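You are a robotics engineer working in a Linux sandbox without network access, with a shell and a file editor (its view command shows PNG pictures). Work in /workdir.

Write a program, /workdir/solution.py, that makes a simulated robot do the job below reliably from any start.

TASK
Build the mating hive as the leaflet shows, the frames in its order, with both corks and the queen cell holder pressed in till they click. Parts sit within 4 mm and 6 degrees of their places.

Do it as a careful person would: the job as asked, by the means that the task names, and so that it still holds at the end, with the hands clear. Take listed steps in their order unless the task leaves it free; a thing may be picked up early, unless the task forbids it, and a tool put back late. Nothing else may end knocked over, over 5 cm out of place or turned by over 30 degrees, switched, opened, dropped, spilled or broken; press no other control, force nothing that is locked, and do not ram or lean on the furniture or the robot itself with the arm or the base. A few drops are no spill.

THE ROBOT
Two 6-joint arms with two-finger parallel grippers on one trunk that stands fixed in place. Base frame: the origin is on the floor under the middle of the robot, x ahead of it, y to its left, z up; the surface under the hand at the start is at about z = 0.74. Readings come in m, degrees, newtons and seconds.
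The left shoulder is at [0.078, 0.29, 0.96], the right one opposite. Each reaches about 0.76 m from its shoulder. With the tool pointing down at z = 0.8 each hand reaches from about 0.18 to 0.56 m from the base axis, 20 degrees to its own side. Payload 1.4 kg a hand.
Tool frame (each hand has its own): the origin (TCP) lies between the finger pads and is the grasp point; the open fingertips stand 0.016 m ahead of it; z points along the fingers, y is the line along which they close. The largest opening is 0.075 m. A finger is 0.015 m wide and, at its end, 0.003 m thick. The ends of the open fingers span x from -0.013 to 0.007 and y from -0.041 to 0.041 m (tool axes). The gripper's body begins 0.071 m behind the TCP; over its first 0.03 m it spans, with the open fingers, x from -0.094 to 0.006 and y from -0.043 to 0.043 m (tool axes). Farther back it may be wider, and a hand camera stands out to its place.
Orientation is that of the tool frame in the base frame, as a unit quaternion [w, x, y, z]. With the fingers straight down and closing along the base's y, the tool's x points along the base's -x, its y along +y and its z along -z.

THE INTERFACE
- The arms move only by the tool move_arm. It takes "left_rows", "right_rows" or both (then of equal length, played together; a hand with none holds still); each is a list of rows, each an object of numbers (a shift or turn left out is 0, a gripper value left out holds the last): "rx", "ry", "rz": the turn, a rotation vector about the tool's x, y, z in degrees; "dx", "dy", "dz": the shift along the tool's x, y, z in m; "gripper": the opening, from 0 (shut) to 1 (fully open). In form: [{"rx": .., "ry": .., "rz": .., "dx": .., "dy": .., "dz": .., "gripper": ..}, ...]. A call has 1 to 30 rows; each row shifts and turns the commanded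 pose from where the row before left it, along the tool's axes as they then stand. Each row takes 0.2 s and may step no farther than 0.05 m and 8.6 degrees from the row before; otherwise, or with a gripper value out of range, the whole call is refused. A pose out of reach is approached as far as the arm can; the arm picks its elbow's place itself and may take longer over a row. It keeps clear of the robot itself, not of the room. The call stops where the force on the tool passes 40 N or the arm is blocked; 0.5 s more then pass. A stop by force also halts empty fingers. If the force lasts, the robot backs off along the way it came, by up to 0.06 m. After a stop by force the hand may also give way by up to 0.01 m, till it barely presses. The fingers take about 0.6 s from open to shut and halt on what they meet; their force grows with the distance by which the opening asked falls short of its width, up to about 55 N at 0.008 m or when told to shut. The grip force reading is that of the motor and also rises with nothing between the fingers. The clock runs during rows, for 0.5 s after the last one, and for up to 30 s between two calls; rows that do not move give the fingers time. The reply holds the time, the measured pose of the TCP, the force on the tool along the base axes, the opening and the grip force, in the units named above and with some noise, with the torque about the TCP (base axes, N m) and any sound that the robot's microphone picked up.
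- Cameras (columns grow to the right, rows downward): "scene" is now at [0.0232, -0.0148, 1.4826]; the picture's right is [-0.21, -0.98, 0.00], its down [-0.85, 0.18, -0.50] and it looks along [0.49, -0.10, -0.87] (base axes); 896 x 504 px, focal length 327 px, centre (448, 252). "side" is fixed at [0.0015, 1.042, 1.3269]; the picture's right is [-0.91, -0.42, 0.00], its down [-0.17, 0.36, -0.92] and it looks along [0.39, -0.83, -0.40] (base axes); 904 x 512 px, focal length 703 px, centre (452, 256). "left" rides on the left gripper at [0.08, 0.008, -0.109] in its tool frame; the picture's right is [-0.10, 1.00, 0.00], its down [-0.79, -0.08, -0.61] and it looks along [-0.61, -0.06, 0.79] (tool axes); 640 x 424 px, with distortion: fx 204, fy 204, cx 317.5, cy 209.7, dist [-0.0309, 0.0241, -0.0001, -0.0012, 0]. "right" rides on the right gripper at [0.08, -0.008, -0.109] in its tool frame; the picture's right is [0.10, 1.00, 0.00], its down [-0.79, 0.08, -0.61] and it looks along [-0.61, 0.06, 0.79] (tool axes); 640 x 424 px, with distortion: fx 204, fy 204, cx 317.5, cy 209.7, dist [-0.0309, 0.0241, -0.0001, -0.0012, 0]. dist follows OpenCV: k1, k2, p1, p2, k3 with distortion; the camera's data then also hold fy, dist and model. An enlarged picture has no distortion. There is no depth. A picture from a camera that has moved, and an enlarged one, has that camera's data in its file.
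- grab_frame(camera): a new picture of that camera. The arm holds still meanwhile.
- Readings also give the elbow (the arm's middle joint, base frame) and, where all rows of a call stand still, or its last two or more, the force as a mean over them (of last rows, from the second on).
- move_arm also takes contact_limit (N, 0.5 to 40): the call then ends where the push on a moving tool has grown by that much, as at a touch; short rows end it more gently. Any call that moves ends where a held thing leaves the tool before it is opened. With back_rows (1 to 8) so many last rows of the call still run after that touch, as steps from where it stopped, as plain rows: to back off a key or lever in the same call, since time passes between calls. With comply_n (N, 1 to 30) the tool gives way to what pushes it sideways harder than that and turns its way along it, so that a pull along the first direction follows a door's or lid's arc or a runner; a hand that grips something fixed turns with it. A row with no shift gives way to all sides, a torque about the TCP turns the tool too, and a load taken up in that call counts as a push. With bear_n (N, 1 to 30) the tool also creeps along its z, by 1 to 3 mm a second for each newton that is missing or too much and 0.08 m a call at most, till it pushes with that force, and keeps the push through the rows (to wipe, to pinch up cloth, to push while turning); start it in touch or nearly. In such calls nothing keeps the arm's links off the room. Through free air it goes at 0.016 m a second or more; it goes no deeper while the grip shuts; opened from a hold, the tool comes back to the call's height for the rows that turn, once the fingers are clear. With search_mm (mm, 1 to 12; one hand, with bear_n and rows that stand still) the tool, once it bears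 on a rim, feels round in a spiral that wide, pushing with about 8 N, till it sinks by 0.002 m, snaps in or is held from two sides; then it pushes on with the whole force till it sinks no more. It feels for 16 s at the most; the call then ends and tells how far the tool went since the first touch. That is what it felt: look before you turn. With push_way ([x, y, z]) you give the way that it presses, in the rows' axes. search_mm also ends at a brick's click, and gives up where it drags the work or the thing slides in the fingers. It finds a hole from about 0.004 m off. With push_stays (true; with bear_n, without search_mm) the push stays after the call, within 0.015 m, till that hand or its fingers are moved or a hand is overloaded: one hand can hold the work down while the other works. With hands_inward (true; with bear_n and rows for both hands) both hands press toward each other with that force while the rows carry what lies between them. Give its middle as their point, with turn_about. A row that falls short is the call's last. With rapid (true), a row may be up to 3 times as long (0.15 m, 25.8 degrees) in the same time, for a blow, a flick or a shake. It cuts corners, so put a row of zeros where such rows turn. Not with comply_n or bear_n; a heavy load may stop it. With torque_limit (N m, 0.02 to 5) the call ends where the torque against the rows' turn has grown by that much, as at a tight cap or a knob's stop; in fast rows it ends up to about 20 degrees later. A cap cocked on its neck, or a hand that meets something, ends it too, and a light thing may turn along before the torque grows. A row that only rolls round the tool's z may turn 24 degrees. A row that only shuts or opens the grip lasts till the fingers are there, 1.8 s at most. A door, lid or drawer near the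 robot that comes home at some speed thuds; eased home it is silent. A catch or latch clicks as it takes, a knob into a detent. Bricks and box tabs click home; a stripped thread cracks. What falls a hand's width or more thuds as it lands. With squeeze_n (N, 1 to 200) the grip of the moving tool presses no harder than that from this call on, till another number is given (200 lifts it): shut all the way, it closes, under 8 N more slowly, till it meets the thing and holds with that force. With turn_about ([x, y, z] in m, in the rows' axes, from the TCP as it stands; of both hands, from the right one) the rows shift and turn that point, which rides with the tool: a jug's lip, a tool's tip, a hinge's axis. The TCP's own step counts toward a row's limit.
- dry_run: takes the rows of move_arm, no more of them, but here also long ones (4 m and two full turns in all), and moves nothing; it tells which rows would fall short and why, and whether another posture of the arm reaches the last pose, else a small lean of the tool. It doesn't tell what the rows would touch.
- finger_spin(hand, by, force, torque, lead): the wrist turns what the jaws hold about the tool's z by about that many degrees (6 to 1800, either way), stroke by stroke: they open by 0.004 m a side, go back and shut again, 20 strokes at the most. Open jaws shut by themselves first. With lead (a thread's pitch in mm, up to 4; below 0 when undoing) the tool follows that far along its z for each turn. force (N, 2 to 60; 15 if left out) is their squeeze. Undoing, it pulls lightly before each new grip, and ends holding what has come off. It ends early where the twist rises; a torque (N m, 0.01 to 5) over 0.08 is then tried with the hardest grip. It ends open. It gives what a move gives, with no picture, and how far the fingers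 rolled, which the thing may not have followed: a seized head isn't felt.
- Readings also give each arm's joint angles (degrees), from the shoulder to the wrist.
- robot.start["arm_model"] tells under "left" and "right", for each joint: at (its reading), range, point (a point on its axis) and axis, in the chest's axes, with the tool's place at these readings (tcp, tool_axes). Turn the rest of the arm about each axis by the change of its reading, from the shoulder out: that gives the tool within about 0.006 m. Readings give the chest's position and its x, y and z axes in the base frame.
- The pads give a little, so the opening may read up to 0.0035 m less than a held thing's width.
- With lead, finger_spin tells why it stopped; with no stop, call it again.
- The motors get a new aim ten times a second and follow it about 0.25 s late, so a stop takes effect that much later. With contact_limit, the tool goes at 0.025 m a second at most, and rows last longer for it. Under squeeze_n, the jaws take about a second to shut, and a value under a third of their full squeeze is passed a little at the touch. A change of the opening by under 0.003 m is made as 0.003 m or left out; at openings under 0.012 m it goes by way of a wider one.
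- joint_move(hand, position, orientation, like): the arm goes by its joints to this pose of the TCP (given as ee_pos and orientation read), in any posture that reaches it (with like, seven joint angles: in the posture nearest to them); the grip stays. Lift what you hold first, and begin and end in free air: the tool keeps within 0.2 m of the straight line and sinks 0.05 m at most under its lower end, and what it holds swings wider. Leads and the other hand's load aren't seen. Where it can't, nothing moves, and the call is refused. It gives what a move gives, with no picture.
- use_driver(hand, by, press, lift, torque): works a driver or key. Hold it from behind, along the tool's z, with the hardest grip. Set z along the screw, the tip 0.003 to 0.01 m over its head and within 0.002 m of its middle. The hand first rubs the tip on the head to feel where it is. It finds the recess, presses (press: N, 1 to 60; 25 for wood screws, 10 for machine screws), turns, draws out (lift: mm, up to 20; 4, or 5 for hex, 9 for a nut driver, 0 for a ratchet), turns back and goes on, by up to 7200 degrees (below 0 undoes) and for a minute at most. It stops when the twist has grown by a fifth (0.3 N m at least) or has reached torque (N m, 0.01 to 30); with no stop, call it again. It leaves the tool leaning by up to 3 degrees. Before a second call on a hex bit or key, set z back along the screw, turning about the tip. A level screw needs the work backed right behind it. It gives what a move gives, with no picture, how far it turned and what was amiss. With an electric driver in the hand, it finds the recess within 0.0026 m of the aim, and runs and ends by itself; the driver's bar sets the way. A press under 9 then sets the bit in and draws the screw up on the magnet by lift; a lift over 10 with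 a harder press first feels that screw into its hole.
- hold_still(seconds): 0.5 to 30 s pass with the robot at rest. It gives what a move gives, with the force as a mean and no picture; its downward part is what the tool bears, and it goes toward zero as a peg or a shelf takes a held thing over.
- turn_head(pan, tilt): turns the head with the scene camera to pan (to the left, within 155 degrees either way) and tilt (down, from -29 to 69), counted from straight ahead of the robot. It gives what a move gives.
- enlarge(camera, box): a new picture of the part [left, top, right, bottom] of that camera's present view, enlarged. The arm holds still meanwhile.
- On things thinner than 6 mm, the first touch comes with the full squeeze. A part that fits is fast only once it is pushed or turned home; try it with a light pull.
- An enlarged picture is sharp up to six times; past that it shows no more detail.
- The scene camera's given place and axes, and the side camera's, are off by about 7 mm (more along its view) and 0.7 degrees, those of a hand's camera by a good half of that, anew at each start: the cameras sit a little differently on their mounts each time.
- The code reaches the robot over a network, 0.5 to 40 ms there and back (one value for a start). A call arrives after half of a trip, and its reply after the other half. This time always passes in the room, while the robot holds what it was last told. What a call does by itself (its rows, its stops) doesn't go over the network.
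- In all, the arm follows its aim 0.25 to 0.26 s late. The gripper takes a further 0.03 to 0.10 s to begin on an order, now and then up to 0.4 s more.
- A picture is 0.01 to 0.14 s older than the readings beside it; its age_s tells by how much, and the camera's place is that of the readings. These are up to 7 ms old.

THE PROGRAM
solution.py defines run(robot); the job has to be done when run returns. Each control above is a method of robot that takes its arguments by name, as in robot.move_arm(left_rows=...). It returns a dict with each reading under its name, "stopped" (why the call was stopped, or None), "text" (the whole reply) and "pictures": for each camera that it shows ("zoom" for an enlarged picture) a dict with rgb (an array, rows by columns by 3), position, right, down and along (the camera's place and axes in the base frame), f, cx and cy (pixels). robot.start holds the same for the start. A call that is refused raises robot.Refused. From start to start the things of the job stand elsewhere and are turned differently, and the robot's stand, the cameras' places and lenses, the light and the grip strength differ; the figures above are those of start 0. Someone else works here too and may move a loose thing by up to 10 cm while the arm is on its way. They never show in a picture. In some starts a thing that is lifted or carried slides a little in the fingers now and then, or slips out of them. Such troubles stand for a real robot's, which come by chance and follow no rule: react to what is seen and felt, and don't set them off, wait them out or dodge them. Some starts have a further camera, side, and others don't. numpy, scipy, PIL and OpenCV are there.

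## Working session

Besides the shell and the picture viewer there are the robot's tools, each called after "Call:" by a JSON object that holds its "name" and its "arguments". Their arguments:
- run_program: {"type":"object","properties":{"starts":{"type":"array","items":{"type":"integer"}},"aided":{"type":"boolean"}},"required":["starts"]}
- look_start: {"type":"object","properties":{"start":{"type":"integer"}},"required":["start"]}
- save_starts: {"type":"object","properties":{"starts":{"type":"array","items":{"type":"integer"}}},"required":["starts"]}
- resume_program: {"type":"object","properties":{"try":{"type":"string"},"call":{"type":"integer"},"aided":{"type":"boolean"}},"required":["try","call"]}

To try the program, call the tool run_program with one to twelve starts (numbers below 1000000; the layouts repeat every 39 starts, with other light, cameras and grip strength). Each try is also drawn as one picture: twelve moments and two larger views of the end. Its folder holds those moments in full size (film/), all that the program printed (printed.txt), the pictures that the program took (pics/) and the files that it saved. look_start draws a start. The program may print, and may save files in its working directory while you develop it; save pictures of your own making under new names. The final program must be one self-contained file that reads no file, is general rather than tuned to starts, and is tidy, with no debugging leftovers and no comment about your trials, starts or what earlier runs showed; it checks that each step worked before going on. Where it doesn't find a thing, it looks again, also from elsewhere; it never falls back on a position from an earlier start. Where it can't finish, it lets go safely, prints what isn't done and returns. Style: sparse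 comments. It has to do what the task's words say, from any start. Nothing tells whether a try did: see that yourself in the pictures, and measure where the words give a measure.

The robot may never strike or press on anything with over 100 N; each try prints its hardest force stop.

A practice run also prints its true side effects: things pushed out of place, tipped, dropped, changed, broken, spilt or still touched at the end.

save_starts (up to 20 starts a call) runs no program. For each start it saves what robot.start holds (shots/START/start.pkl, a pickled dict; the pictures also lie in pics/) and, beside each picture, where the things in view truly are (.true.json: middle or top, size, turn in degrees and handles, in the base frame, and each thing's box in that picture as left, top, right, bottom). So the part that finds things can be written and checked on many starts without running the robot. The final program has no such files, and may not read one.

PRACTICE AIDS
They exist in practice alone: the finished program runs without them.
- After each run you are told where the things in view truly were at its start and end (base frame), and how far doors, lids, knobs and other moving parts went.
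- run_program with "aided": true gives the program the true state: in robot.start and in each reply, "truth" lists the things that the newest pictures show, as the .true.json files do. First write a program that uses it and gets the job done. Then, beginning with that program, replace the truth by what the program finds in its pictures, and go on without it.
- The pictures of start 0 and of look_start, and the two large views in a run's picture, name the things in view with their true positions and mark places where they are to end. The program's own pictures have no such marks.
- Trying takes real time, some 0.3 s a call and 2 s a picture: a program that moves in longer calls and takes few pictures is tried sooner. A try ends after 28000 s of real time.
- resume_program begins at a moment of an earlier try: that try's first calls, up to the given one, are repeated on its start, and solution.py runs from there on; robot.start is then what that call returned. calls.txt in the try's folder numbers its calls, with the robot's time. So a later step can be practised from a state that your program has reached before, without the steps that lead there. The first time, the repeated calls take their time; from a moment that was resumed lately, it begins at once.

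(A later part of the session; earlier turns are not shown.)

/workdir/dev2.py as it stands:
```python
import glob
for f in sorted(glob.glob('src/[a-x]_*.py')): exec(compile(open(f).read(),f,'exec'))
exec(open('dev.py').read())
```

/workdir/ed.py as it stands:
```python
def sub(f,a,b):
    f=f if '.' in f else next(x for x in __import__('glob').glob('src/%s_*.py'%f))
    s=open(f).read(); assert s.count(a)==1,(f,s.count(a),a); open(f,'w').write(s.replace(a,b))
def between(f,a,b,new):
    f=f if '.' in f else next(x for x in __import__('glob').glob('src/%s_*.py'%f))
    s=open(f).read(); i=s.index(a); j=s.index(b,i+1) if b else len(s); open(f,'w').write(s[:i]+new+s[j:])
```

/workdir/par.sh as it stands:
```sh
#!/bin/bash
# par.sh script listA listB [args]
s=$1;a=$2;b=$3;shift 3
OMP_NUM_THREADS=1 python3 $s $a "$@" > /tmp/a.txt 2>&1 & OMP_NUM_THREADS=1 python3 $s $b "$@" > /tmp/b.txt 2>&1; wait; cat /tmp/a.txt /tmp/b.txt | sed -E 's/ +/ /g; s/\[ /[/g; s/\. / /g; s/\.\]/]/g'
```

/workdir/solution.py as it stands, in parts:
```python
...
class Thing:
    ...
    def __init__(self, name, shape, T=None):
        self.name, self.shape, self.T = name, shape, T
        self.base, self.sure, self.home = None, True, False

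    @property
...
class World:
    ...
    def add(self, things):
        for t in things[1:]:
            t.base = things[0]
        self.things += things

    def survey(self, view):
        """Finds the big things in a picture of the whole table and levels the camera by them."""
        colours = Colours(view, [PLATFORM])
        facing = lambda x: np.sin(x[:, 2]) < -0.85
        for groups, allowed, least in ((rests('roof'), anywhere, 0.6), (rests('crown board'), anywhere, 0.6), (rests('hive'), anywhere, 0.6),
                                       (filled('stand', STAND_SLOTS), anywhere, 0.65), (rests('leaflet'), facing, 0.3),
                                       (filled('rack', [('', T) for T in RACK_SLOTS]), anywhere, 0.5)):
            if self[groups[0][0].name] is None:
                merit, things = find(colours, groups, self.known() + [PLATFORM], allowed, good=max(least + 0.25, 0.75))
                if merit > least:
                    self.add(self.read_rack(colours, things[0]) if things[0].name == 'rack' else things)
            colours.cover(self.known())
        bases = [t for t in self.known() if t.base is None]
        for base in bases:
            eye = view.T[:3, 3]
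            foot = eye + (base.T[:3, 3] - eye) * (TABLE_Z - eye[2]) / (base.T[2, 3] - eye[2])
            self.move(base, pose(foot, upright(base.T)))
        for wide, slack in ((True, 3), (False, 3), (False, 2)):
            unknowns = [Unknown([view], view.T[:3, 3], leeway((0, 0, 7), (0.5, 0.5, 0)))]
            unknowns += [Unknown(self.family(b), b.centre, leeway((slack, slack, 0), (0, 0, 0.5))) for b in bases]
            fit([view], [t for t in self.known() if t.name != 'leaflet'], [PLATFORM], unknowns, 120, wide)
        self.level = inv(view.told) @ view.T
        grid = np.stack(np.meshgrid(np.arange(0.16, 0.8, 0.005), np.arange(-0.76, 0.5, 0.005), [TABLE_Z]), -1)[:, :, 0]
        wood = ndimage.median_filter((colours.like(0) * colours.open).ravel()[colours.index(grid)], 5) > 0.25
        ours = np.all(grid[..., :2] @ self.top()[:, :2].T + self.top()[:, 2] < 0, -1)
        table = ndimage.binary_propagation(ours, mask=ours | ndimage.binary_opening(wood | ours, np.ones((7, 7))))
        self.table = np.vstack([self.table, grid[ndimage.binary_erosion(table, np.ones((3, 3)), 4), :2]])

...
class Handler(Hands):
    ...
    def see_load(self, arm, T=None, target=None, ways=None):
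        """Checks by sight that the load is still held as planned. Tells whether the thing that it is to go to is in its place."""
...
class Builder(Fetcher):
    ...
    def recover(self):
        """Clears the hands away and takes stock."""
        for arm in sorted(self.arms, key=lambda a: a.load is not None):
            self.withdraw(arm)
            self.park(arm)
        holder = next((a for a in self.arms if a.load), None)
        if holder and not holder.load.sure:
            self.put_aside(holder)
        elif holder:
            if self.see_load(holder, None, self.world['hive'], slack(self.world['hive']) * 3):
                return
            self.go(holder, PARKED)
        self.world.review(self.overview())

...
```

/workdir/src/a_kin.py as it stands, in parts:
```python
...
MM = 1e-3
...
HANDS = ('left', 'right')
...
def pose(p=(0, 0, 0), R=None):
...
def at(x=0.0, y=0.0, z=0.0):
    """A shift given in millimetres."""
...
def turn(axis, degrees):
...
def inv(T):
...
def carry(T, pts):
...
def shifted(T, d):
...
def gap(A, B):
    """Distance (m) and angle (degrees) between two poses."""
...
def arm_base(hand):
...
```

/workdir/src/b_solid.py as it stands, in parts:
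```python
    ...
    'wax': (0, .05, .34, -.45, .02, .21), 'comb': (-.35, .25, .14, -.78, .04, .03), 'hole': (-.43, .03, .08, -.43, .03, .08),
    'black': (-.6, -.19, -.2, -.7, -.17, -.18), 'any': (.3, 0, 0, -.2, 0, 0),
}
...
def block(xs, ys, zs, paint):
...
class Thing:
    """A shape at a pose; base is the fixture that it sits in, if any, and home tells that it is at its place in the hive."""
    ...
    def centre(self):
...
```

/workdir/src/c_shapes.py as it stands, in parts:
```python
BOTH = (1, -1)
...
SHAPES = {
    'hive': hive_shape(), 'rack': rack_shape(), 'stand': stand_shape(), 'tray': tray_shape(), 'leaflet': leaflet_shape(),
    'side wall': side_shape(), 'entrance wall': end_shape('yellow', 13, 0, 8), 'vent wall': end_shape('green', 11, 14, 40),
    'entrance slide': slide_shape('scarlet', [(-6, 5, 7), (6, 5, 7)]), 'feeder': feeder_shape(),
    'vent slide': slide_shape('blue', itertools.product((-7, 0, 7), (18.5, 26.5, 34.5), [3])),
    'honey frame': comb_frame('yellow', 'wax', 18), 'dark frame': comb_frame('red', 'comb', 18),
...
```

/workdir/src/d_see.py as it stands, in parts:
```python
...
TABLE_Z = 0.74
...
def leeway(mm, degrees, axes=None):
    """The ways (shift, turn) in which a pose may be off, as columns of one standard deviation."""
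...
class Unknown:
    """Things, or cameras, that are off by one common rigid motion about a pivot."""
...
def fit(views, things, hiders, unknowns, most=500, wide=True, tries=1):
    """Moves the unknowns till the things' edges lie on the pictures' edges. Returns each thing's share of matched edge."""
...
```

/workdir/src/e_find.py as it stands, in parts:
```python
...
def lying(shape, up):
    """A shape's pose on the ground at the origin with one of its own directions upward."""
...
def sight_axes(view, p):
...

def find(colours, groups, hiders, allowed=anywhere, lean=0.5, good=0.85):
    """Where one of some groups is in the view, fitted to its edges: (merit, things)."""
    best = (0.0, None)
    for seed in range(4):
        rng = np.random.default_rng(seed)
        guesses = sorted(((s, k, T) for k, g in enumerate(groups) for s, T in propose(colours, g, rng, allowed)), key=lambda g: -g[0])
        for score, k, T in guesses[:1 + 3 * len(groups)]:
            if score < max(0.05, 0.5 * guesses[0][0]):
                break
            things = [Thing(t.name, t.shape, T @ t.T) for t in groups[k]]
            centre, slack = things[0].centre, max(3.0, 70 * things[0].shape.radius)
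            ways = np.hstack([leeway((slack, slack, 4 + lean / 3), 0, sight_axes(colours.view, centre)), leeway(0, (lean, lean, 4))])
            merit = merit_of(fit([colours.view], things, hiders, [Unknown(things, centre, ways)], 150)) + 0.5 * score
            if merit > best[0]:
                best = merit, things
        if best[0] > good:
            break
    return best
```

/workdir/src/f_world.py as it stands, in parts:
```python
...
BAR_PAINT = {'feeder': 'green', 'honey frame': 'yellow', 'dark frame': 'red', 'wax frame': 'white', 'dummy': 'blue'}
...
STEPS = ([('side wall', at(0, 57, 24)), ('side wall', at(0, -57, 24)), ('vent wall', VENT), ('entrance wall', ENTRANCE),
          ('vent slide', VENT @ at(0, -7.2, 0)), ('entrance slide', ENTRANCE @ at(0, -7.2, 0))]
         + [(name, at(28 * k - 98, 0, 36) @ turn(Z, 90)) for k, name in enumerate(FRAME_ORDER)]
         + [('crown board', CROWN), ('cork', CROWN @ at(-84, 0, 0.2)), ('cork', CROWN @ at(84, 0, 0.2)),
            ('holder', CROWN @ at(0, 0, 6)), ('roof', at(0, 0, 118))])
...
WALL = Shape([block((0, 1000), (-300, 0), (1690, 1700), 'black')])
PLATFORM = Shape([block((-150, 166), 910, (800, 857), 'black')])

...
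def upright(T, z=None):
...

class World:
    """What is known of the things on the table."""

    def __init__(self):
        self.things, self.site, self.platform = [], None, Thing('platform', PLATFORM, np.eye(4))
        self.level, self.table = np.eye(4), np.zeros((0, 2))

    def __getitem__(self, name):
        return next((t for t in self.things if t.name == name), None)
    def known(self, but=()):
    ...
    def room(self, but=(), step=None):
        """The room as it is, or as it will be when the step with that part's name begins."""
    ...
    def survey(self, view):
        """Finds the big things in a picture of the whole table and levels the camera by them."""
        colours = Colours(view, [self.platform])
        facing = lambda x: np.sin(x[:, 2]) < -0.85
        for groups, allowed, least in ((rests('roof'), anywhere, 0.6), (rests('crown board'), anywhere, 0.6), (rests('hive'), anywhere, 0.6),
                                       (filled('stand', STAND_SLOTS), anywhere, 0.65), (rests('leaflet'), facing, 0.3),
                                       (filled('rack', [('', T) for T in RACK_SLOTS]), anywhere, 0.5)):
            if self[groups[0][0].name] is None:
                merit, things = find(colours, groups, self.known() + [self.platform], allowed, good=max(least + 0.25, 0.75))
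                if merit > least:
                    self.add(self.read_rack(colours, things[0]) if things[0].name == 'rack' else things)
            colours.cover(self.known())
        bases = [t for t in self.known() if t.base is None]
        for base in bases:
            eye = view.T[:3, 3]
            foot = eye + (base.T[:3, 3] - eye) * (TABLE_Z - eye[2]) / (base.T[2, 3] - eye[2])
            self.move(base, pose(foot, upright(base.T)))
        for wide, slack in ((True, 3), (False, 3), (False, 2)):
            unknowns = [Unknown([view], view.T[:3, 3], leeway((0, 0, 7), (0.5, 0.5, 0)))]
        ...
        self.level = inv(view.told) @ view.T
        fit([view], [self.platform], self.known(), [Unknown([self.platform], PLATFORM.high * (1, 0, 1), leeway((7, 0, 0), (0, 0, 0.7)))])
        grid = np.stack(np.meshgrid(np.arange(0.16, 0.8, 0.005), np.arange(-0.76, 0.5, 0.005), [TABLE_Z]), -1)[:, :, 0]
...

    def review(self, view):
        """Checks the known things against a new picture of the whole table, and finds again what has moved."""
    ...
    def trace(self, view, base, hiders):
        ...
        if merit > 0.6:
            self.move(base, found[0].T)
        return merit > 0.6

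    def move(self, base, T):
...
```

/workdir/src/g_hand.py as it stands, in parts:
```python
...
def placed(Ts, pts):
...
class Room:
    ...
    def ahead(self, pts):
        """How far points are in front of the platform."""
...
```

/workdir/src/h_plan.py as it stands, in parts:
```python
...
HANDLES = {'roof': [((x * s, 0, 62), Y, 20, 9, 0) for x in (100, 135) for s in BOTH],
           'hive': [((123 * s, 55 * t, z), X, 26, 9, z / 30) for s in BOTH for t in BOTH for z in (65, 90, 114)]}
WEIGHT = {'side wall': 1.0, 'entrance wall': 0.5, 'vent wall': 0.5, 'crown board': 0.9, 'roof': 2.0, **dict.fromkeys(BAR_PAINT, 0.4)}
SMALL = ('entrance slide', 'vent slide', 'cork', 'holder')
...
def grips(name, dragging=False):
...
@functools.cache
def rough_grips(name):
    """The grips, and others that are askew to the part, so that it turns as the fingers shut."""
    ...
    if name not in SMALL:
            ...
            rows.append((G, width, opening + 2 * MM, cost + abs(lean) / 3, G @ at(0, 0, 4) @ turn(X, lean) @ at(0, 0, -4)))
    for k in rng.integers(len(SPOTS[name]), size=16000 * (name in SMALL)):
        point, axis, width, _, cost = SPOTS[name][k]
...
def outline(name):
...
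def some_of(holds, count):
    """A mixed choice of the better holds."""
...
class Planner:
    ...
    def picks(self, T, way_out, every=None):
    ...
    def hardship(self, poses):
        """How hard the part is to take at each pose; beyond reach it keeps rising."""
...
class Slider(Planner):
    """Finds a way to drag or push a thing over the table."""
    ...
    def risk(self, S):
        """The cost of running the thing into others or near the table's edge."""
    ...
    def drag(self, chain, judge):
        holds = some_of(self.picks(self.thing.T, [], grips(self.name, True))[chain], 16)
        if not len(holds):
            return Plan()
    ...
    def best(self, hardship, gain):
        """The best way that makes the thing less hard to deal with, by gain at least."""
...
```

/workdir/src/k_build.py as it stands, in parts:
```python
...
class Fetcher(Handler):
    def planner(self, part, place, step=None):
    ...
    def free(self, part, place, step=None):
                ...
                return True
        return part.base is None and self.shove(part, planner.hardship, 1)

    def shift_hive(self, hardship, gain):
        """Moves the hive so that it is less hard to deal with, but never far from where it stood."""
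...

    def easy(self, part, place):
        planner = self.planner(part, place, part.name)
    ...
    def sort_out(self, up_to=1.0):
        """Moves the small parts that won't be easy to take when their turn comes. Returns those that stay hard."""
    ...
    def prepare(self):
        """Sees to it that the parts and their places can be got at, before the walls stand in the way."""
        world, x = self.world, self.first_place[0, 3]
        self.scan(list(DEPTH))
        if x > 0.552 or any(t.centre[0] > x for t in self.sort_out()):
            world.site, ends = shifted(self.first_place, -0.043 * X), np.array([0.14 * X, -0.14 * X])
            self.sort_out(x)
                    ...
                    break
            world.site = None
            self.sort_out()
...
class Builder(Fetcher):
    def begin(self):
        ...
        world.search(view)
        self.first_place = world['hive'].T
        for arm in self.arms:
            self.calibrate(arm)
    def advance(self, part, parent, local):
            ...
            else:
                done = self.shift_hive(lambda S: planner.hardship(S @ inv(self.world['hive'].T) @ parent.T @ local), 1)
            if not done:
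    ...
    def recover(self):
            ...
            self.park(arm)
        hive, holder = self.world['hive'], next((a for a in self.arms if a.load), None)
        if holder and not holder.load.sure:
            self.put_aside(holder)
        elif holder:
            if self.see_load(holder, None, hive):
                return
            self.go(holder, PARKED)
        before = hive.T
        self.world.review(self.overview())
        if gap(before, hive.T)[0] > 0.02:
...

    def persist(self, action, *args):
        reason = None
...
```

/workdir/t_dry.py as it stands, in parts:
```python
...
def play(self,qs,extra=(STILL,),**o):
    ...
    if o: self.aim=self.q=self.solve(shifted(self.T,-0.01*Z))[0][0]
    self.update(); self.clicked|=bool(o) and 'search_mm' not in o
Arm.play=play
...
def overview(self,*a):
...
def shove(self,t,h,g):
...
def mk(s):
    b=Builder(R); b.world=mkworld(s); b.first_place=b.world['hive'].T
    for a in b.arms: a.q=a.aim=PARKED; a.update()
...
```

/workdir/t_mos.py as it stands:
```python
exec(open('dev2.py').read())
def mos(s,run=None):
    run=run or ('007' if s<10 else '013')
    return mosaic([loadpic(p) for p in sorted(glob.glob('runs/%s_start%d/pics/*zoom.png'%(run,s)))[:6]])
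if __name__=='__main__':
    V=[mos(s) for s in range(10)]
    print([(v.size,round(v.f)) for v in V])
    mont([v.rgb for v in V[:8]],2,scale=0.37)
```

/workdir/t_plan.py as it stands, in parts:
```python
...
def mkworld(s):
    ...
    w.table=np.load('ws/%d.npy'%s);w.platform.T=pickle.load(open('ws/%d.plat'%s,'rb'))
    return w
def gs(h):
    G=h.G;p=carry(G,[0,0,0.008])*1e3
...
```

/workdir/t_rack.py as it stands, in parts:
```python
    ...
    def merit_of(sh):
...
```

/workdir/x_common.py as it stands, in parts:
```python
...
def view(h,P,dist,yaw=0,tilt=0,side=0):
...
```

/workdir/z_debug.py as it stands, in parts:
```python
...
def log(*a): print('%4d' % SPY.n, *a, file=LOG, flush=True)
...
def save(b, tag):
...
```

```bash
cd /workdir; cat > e3.py <<'EOF'
from ed import *
sub('f',"block((-150, 166), 910","block((-150, 164), 910")
sub('f',"leeway((7, 0, 0), (0, 0, 0.7)))])","leeway((9, 0, 0), (0, 0, 0.7)))], tries=3)")
sub('e',"allowed=anywhere, lean=0.5, good=0.85","allowed=anywhere, lean=1.2, good=0.85")
between('e',"            centre, slack = things[0].centre","            if merit > best[0]",'''            centre, slack = things[0].centre, max(3.0, 70 * things[0].shape.radius)
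            ways = np.hstack([leeway((slack, slack, max(4 + lean / 3, 0.9 * slack)), 0, sight_axes(colours.view, centre)), leeway(0, (lean, lean, 4))])
            merit = merit_of(fit([colours.view], things, hiders, [Unknown(things, centre, ways)], 150))
            if slack > 5 and 0.2 < merit < 0.8:
                merit = merit_of(fit([colours.view], things, hiders, [Unknown(things, things[0].centre, 0.7 * ways)], 150))
            merit += 0.5 * score
''')
sub('f',"good=max(least + 0.25, 0.75))","good=least + 0.4)")
between('f',"        for base in bases:\n            eye","        for wide, slack in",'''        for base in bases:
            self.move(base, grounded(view, base.T))
''')
sub('f',"            self.move(base, found[0].T)\n","            self.move(base, grounded(view, found[0].T))\n")
sub('f',"class World:",'''def grounded(view, T):
    """The pose moved along the line of sight till it stands on the table."""
    eye = view.T[:3, 3]
    return pose(eye + (T[:3, 3] - eye) * (TABLE_Z - eye[2]) / (T[2, 3] - eye[2]), upright(T))


class World:''')
EOF
python3 e3.py; time ./par.sh t_world.py 0,1,2,3,4,5,6,7,8,9 10,11,12,13,14,15,16,17,18,19 | paste - - | cut -c1-150
```

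```text
0 hive [539 -133] -90 err [2.2 -6.5 -0 ] [2 0.8 0.1] missing [] unsure [] 16s	 platform [-1.97 -1.24 0 ] 0.432669560323577
1 hive [439 -180] -90 err [2 -10 -0] [0.6 0.1 0.2] missing [] unsure [] 23s	 platform [-2.62 -0.37 0 ] 0.13017763083995051
2 hive [492 -142] -90 err [-2.4 1.5 -0 ] [0.5 0.3 0.1] missing [] unsure [] 18s	 platform [1.62 0.28 0 ] -0.09843965207388908
3 hive [446 -146] -90 err [-5.4 5.6 -0 ] [1.3 0.7 0.1] missing [] unsure [] 16s	 platform [3.37 0.07 0 ] -0.024777234726409615
4 hive [441 -251] -91 err [-4.7 9.4 -0 ] [3.9 1.9 0.1] missing [] unsure [] 16s	 platform [4.3 2.69 0 ] -0.9387291363590143
5 hive [493 -284] -89 err [0.4 -4.7 -0.1] [4.1 2 0.1] missing [] unsure [] 16s	 platform [24.96 -2.53 0 ] 0.8851643001136862
6 hive [572 -190] -90 err [15 -1.1 -0 ] [2.7 3.1 0.1] missing [] unsure [] 25s	 platform [-2.99 0.64 0 ] -0.22406468453429237
7 hive [490 -145] -90 err [-1.4 4.4 -0 ] [1.7 0.9 0.1] missing [] unsure [] 18s	 platform [27.01 1.13 0 ] -0.3947702825751904
8 hive [440 -136] -89 err [2 -3.1 -0.1] [2.4 1.1 0.2] missing [] unsure [] 12s	 platform [-1.9 -1.55 0 ] 0.5431254869221352
9 hive [605 -189] -90 err [-11.7 -1.3 -0 ] [2.9 1.1 0.1] missing [] unsure [] 18s	 platform [7.6 -0.71 0 ] 0.24878451975561974
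10 hive [536 -194] -91 err [2 4.2 -0 ] [3.7 6 0.1] missing [] unsure [] 17s	 platform [-4.19 2.15 0 ] -0.7513733543500961
11 hive [446 -88] -90 err [-4.4 -2.1 -0 ] [1.4 0.7 0.1] missing [] unsure [] 14s	 platform [2.76 -0.55 0 ] 0.1926825169980623
12 hive [440 -137] -90 err [-0.3 -3.2 -0 ] [1 0.5 0.1] missing [] unsure [] 18s	 platform [-1.24 0.65 0 ] -0.2281631287902842
13 hive [441 -236] -89 err [1.2 -3.5 -0 ] [2.9 1.1 0.1] missing [] unsure [] 20s	 platform [-1.99 -1.76 0 ] 0.6142827580492052
14 hive [477 -206] -90 err [12.1 14.4 -0.1] [1.6 1.5 0.2] missing [] unsure [] 16s	 platform [15.06 1.31 0 ] -0.4573145328690665
15 hive [437 -80] -89 err [5.9 -9.5 -0 ] [3.9 1.4 0.1] missing [] unsure [] 12s	 platform [-4.68 -2.37 0 ] 0.8297635722750099
16 hive [435 -144] -90 err [4.8 4 -0 ] [0.5 0.7 0.1] missing [] unsure [] 33s	 platform [-4.97 -0.34 0 ] 0.12051896397213131
17 hive [542 -181] -89 err [0.7 -8.1 -0.1] [2.8 1.1 0.1] missing [] unsure [] 13s	 platform [-0.79 -1.86 0 ] 0.6496927210007676
18 hive [435 -136] -91 err [-4.9 -1.2 -0 ] [2.1 6.1 0.1] missing [] unsure ['holder'] 17s	 platform [4.43 0.98 0 ] -0.34231537239437293
19 hive [431 -251] -91 err [4.5 9.5 -0.1] [5.7 2.8 0.2] missing [] unsure [] 14s	 platform [-4.76 3.5 0 ] -1.2219451612569563
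real	3m2.468s
user	5m34.756s
sys	0m20.955s
```

```bash
cd /workdir; cat > t_tmp.py <<'EOF'
exec(open('t_col.py').read().split('\nif __name__')[0])
for s in map(int,sys.argv[1].split(',')):
    v=mos(s);w=World();w.survey(v);out=[]
    for d in (-16,-8,0,8,16):
        p=Thing('p',PLATFORM,at(d))
        sh=fit([v],[p],w.known(),[Unknown([p],PLATFORM.high*(1,0,1),leeway((3,0,0),(0,0,0.7)))])
        out.append('%.0f:%.2f'%(p.T[0,3]*1e3,merit_of(sh)))
    print(s,*out)
EOF
./par.sh t_tmp.py 5,7,14,2 6,9,0,18
```

```text
5 -17:0.01 -2:0.07 -1:0.07 7:0.03 25:0.84
7 -14:0.01 0:0.17 1:0.17 1:0.17 27:0.86
14 -13:0.26 -13:0.26 12:0.24 15:0.70 15:0.70
2 -14:0.01 -2:0.08 2:0.13 2:0.13 28:0.85
6 -14:0.08 -9:0.05 -3:0.05 7:0.03 15:0.02
9 -16:0.00 -8:0.00 8:0.07 8:0.07 15:0.06
0 -16:0.00 -2:0.20 -2:0.20 9:0.06 18:0.05
18 -16:0.04 4:0.63 4:0.64 4:0.64 18:0.21
```

```bash
cd /workdir; cat > e3.py <<'EOF'
from ed import *
sub('f',"910, (800, 857), 'black')","910, (800, 857), 'grey')")
sub('f',"leeway((9, 0, 0), (0, 0, 0.7)))], tries=3)","leeway((6.5, 0, 0), (0, 0, 0.7)))])")
sub('b',"'any': (.3, 0, 0, -.2, 0, 0),","'grey': (-.15, -.2, -.22, -.6, -.17, -.18), 'any': (.3, 0, 0, -.2, 0, 0),")
EOF
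python3 e3.py; ./par.sh t_tmp.py 5,7,14,2 6,9,0,18
```

```text
5 -17:0.02 -2:0.09 -1:0.09 7:0.04 25:0.73
7 -5:0.17 1:0.20 1:0.20 1:0.20 27:0.75
14 -13:0.25 -13:0.25 9:0.17 15:0.53 15:0.53
2 -14:0.01 -0:0.12 2:0.19 2:0.19 28:0.71
6 -14:0.08 -3:0.07 -3:0.06 7:0.03 15:0.02
9 -16:0.00 -8:0.00 8:0.10 8:0.10 15:0.07
0 -16:0.00 -2:0.24 -2:0.24 5:0.08 16:0.04
18 -16:0.03 4:0.83 4:0.83 4:0.83 17:0.22
```

```bash
cd /workdir; cat > e3.py <<'EOF'
from ed import *
sub('f',"leeway((6.5, 0, 0), (0, 0, 0.7)))])\n","leeway((6.5, 0, 0), (0, 0, 0.7)))])\n        if abs(self.platform.T[0, 3]) > 0.014:\n            self.platform.T = np.eye(4)\n")
EOF
python3 e3.py; ./par.sh t_world.py 5,7 14,2 | paste - - | cut -c1-150; time ./par.sh t_dry.py 1,16 18,9 | cut -c1-260
```

```text
5 hive [493 -284] -89 err [0.4 -4.7 -0.1] [4.1 2 0.1] missing [] unsure [] 17s	 platform [-1.43 -2.51 0 ] 0.8755789655281935
7 hive [490 -145] -90 err [-1.4 4.4 -0 ] [1.7 0.9 0.1] missing [] unsure [] 18s	 platform [0.63 1.09 0 ] -0.3809064171505996
14 hive [477 -206] -90 err [12.1 14.4 -0 ] [1.6 1.5 0.1] missing [] unsure [] 16s	 platform [0 0 0] 0.0
2 hive [492 -142] -90 err [-2.4 1.5 -0 ] [0.5 0.3 0.1] missing [] unsure [] 17s	 platform [1.62 0.28 0 ] -0.09858128163969644
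== start 1 [0.44 -0.18]
prepare FETCH cork [563 -114]->[332 -462] R(0,0,14)x set down 8.1 h0.4 > None > noshove holder 14 4 12s 
holder NONE > None > noshove holder 0 0 3s FAIL no way to get at the holder @['advance']
== start 16 [0.43 -0.14]
prepare FETCH entrance slide [571 -209]->[301 -145] R(0,3,57)x set down 3.1 h1.6 > FETCH holder [227 -43]->[313 -364] R(5,0,9)y set down 16.5 h2.3 27 8 7s 
== start 18 [0.43 -0.14]
prepare None > noshove holder > FETCH vent slide [261 -119]->[555 123] L(0,6,54)x set down 6.0 h2.8 > FETCH entrance slide [237 -284]->[544 -208] R(0,5,55)x set down 8.0 h2.8 > FETCH cork [336 -146]->[255 -307] R(0,0,18)x set down 6.1 h0.7 > drag > SHOVE hive 
== start 9 [0.6 -0.19]
prepare drag > SHOVE hive [605 -189] [-43 0] -0deg 60.8>0.6 > None > noshove hive 14 3 21s 
roof NONE > NONE > push > SHOVE roof [716 -566] [-4 -72] +19deg 73.7>42.6 > NONE > R(-57,0,60)y hand over 40.9 42 15 4s 
real	1m50.306s
user	2m56.645s
sys	0m3.702s
```

```bash
cd /workdir; cat /tmp/b.txt | head -5 | cut -c250-700; cat > t_map.py <<'EOF'
exec(open('t_plan.py').read().split("if __name__")[0])
def plan_view(w,f,extra=()):
    k=1000;im=np.full((750,1400,3),255,np.uint8)
    P=lambda p:np.c_[(0.55-p[:,1])*k,(0.82-p[:,0])*k].astype(np.int32)
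    cv2.polylines(im,[P(w.table)],True,(200,200,0),1)
    for t in [w.platform]+sorted(w.known(),key=lambda t:t.centre[2])+list(extra):
        for s in sorted(t.shape.solids,key=lambda s:carry(t.T,s.corners)[:,2].max()):
            c=carry(t.T,s.corners);h=cv2.convexHull(P(c));g=int(np.clip(230-(c[:,2].max()-.74)*1200,40,230))
            cv2.fillConvexPoly(im,h,(g,g,g) if t.name not in SMALL else (255,100,0));cv2.polylines(im,[h],True,(0,0,0),1)
    for h in HANDS: cv2.circle(im,tuple(P(arm_base(h)[None])[0].tolist()),30,(0,0,255),2)
    Image.fromarray(im).save(f)
if __name__=='__main__':
  for s in map(int,sys.argv[1].split(',')):
    w=mkworld(s);plan_view(w,'v/p%d.png'%s);h=w['holder'];print(s,h.centre,h.T[:3,2],w.room().ahead(h.centre))
EOF
python3 t_map.py 1,18; python3 mont.py v/m.jpg 1 0.7 v/p1.png v/p18.png
```

```text
 down 6.1 h0.7 > drag > SHOVE hive [ 435. -136.] [-44.   1.] +0deg 60.8>1.2 > None > noshove hive > FETCH holder [ 493. -298.]->[525. -99.] R(4,1,10)y set down 14.3 h3.1 71 21 38s 



1 [0.18 0.23 0.75] [0.1  0.98 0.2 ] 0.02261700500602165
18 [ 0.49 -0.3   0.75] [-0.35  0.92  0.19] 0.3259889700847934
```

View /workdir/v/m.jpg

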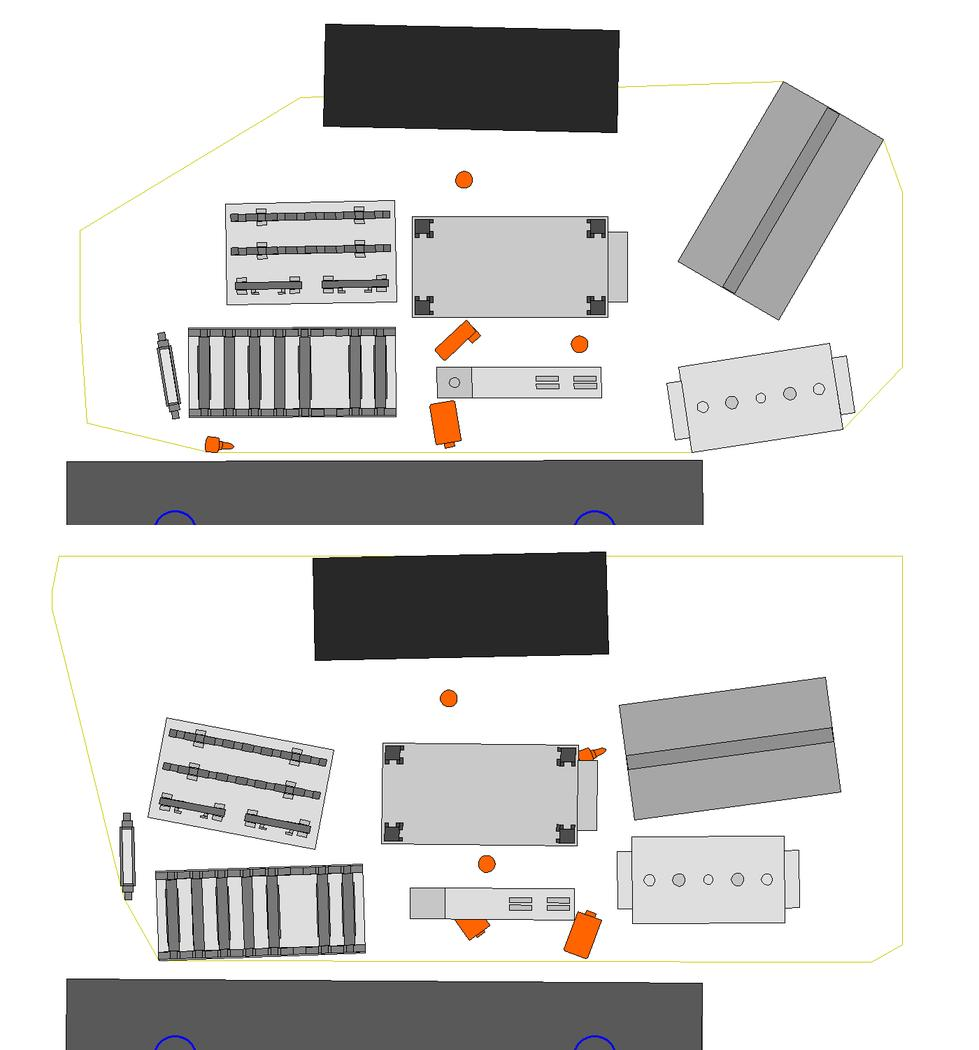

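```bash
cd /workdir; grep -h "NOTE search" runs/014_start18/log.txt | cut -c1-220 | tail -3; cat > t_tmp.py <<'EOF'
exec(open('t_dry.py').read().split("\nif __name__")[0])
def test(b,tag):
    w=b.world;part=w['holder'];pl=b.planner(part,w['hive'].T@STEPS[17][1])
    a=pl.picks(part.T,[0.03*Z]);r=pl.picks(part.T,[0.03*Z],rough_grips('holder'))
    p=Slider(b.arms,w,part).best(lambda S:-100*S[:,0,3],1)
    print(tag,[len(h) for h in a.values()],[len(h) for h in r.values()],[h.cost[:1] for h in r.values()],p.kind,p.S is not None and (p.S-part.T)[:2,3]*1e3,flush=True)
if sys.argv[1]=='1':
  for d in ((0,0),(30,0),(45,0),(30,-33),(0,-45)):
    b=mk(1);w=b.world
    w.things=[t for t in w.things if t.name not in BAR_PAINT and 'wall' not in t.name]
    w['rack'].T=at(*d)@w['rack'].T;test(b,d)
else:
  b=mk(18);w=b.world;h=w['holder'];T0=h.T
  for x in (0.185,0.175,0.165):
   for yaw in (0,45,90,180):
    h.T=pose((x+0.004,-0.14,TABLE_Z))@turn(Z,yaw)@lying(h.shape,(1,0,.2));test(b,(x,yaw,h.T[:3,2].round(1)))
EOF
./par.sh t_tmp.py 1 18
```

```text
 289 NOTE search [] missing []
 303 NOTE search [] missing []
 317 NOTE search [] missing []
(0, 0) [0, 0] [0, 0] [array([], dtype=float64), array([], dtype=float64)] None False
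(30, 0) [0, 0] [0, 0] [array([], dtype=float64), array([], dtype=float64)] None False
(45, 0) [0, 0] [3, 0] [array([3.51]), array([], dtype=float64)] None False
(30, -33) [1, 0] [4, 0] [array([3.21]), array([], dtype=float64)] drag [168.07 76.07]
(0, -45) [2, 0] [4, 0] [array([3.17]), array([], dtype=float64)] drag [198.8 65.45]
(0.185, 0, array([-1 , 0 , 0.2])) [3, 3] [4, 5] [array([3.42]), array([3.42])] drag [50.14 -37.11]
(0.185, 45, array([-0.7, -0.7, 0.2])) [0, 0] [1, 3] [array([6]), array([3.95])] push [36.62 -53.09]
(0.185, 90, array([-0 , -1 , 0.2])) [1, 2] [1, 2] [array([3.88]), array([3.15])] drag [31.67 -30.43]
(0.185, 180, array([1 , -0 , 0.2])) [2, 2] [14, 20] [array([2.7]), array([2.7])] drag [37.26 -37.03]
(0.175, 0, array([-1 , 0 , 0.2])) [0, 0] [0, 0] [array([], dtype=float64), array([], dtype=float64)] None False
(0.175, 45, array([-0.7, -0.7, 0.2])) [0, 0] [0, 0] [array([], dtype=float64), array([], dtype=float64)] None False
(0.175, 90, array([-0 , -1 , 0.2])) [1, 2] [1, 2] [array([3.2]), array([3.15])] drag [35.95 -57.76]
(0.175, 180, array([1 , -0 , 0.2])) [3, 3] [21, 28] [array([2.7]), array([2.7])] drag [48.42 -27.07]
(0.165, 0, array([-1 , 0 , 0.2])) [0, 0] [0, 0] [array([], dtype=float64), array([], dtype=float64)] None False
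(0.165, 45, array([-0.7, -0.7, 0.2])) [0, 0] [0, 0] [array([], dtype=float64), array([], dtype=float64)] None False
(0.165, 90, array([-0 , -1 , 0.2])) [0, 0] [0, 0] [array([], dtype=float64), array([], dtype=float64)] None False
(0.165, 180, array([1 , -0 , 0.2])) [5, 5] [20, 26] [array([1.79]), array([1.76])] drag [68.39 126.97]
```

```bash
cd /workdir; cat > e3.py <<'EOF'
from ed import *
sub('h',"""for z in (65, 90, 114)]}
""","""for z in (65, 90, 114)],
           'rack': [((57 * s, 36 * k, 75), X, 10, 7, 0) for s in BOTH for k in (-3.9, -3, -1, 1, 3, 3.9)],
           'stand': [((70 * s, y, 22), Y, 23.6, 7, 0) for s in BOTH for y in (50, 98)],
           'tray': [((x, 0, 22), Y, width, 7, 0) for x, width in ((-92.5, 44), (40.5, 18), (94.5, 18))]}
""")
sub('h',"def rough_grips(name):","def rough_grips(name, count=16000):")
sub('h',"size=16000 * (name in SMALL)","size=count * (name in SMALL)")
sub('h',"""        holds = some_of(self.picks(self.thing.T, [], grips(self.name, True))[chain], 16)
""","""        holds = some_of(self.picks(self.thing.T, [], rough_grips(self.name, 80000) if self.name in SMALL else grips(self.name, True))[chain], 16)
""")
between('k',"        return part.base is None and self.shove(part, planner.hardship, 1)","    def easy(self",'''        return part.base is None and (self.shove(part, planner.hardship, 1) or step is None and self.make_room(part, place))

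    def shift(self, thing, hardship, gain):
        """Moves a thing so that it is less hard to deal with, but never far from where it stood."""
        def bounded(S):
            return hardship(S) + [1000 * (shift > 0.046 or angle > 20) for shift, angle in (gap(T, self.first[thing.name]) for T in S)]

        return self.shove(thing, bounded, gain)

    def shift_to(self, thing, site):
        ends = 0.14 * np.array([X, -X])
        return self.shift(thing, lambda S: np.linalg.norm(placed(S, ends) - carry(site, ends), axis=(1, 2)) / MM, 12)

    def make_room(self, part, place):
        """Moves a thing a little that stands too close to a part."""
        world, options = self.world, []
        for thing in world.known([part]):
            if thing.name in HANDLES and np.linalg.norm(carry(thing.T, outline(thing.name)) - part.centre, axis=1).min() < 0.1:
                now, slider = thing.T, Slider(self.arms, world, thing)
                for angle in range(0, 360, 45):
                    site = shifted(self.first[thing.name], 0.041 * turn(Z, angle)[:3, 0])
                    world.move(thing, site)
                    count = sum(map(len, self.planner(part, place).picks(part.T, [], rough_grips(part.name)).values()))
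                    world.move(thing, now)
                    options += [(slider.risk(site[None])[0] / 3 - np.log(count), thing, site)] if count else []
        return any(self.shift_to(thing, site) for _, thing, site in sorted(options, key=lambda o: o[0])[:3])

''')
sub('k',"world, x = self.world, self.first_place[0, 3]","world, x = self.world, self.first['hive'][0, 3]")
between('k',"            world.site, ends = shifted","            world.site = None",'''            world.site = shifted(self.first['hive'], -0.042 * X)
            self.sort_out(x)
            for _ in range(4):
                if not self.shift_to(world['hive'], world.site):
                    break
''')
sub('k',"        self.first_place = world['hive'].T\n","        self.first = {t.name: t.T for t in world.known() if t.name in HANDLES}\n")
sub('k',"done = self.shift_hive(lambda S:","done = self.shift(self.world['hive'], lambda S:")
between('k',"        before = hive.T\n","    def persist",'''        before = {t: t.T for t in self.world.known() if t.name in self.first}
        self.world.review(self.overview())
        for thing, T in before.items():
            if gap(T, thing.T)[0] > 0.02:
                self.first[thing.name] = thing.T @ inv(T) @ self.first[thing.name]

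''')
sub('t_dry.py',"b.first_place=b.world['hive'].T","b.first={t.name:t.T for t in b.world.known() if t.name in HANDLES}")
sub('t_dry.py',"self.clicked|=bool(o) and 'search_mm' not in o","self.clicked|=bool(o)")
sub('t_plan.py',"    return w\n","    if s==18: w['holder'].T=pose((0.181,-0.14,TABLE_Z))@turn(Z,float(os.environ.get('yaw',45)))@lying(SHAPES['holder'],(1,0,.2))\n    return w\n")
EOF
python3 e3.py; time ./par.sh t_dry.py 1 18 | cut -c1-600
```

```text
== start 1 [0.44 -0.18]
prepare FETCH cork [563 -114]->[332 -462] R(0,0,14)x set down 8.1 h0.4 > None > noshove holder 14 4 23s 
holder NONE > None > noshove holder > drag > SHOVE rack [288 132] [3 -42] +0deg 58.0>4.1 > L(5,3,10)y set down 12.3 > L(3,0,11)y place 2.3 t45 r45 55 21 19s 
== start 18 [0.43 -0.14]
holder NONE > drag > SHOVE holder [178 -143] [34 -18] +0deg 26.2>0.7 > R(4,0,8)y set down 9.0 > R(2,0,12)y place 2.3 t30 r20 49 21 5s 
real	1m10.692s
user	1m55.175s
sys	0m2.440s
```

```bash
cd /workdir; cat > e3.py <<'EOF'
from ed import *
between('k',"        before = {t: t.T for t in self.world.known() if t.name in self.first}","    def persist","        self.world.review(self.overview())\n\n")
sub('k',"        hive, holder = self.world['hive'], next((a for a in self.arms if a.load), None)\n","        holder = next((a for a in self.arms if a.load), None)\n")
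sub('k',"self.see_load(holder, None, hive)","self.see_load(holder, None, self.world['hive'])")
sub('k',"        self.first = {t.name: t.T for t in world.known() if t.name in HANDLES}\n","")
s=open('src/k_build.py').read().replace("self.first[thing.name]","thing.stood").replace("self.first['hive']","world['hive'].stood").replace("world, x = self.world, world['hive'].stood[0, 3]","world, x = self.world, self.world['hive'].stood[0, 3]");open('src/k_build.py','w').write(s)
sub('b',"        self.base, self.sure, self.home = None, True, False\n","        self.base, self.sure, self.home, self.stood = None, True, False, T\n")
sub('f',"            t.base = things[0]\n","            t.base = things[0]\n        things[0].stood = things[0].T\n")
sub('f',"        self.level = inv(view.told) @ view.T\n","        for base in bases:\n            base.stood = base.T\n        self.level = inv(view.told) @ view.T\n")
sub('f',"            self.move(base, grounded(view, found[0].T))\n","            self.move(base, grounded(view, found[0].T))\n            base.stood = base.T if gap(base.T, base.stood)[0] > 0.052 else base.stood\n")
sub('t_dry.py',"; b.first={t.name:t.T for t in b.world.known() if t.name in HANDLES}","")
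EOF
python3 e3.py; grep -n "first" src/k_build.py; time ./par.sh t_dry.py 5 6 | cut -c1-400; python3 build.py cap=6000; python3 - <<'EOF'
import pickle
exec(open('solution.py').read())
EOF
```

```text
70:        arm, hold, first = plan.chain, plan.hold, thing.T
83:            back = -0.01 * unit((plan.end - first @ hold.A)[:3, 3])
87:            arm.glide(thing.T @ inv(first) @ plan.end, 0.004)
== start 5 [0.49 -0.28]
prepare FETCH cork [606 -369]->[265 -178] R(0,0,14)x set down 9.6 h1.6 14 4 7s 
roof NONE > NONE > push > SHOVE roof [659 -717] [40 59] -22deg 102.3>71.2 > NONE > NONE > push > SHOVE roof [699 -658] [49 38] -19deg 71.2>45.1 > NONE > R(63,0,64)y hand over 43.2 54 17 7s 
== start 6 [0.57 -0.19]
prepare FETCH cork [462 -98]->[357 -142] R(1,1,18)x set down 10.0 h1.7 > drag > SHOVE hive [572 -190] [-41 0] +1deg 59.4>2.2 > None > noshove hive > FETCH holder [696 -219]->[347 -329] R(5,0,6)y set down 18.2 h5.5 44 12 33s 
real	1m4.238s
user	1m35.488s
sys	0m2.393s
```

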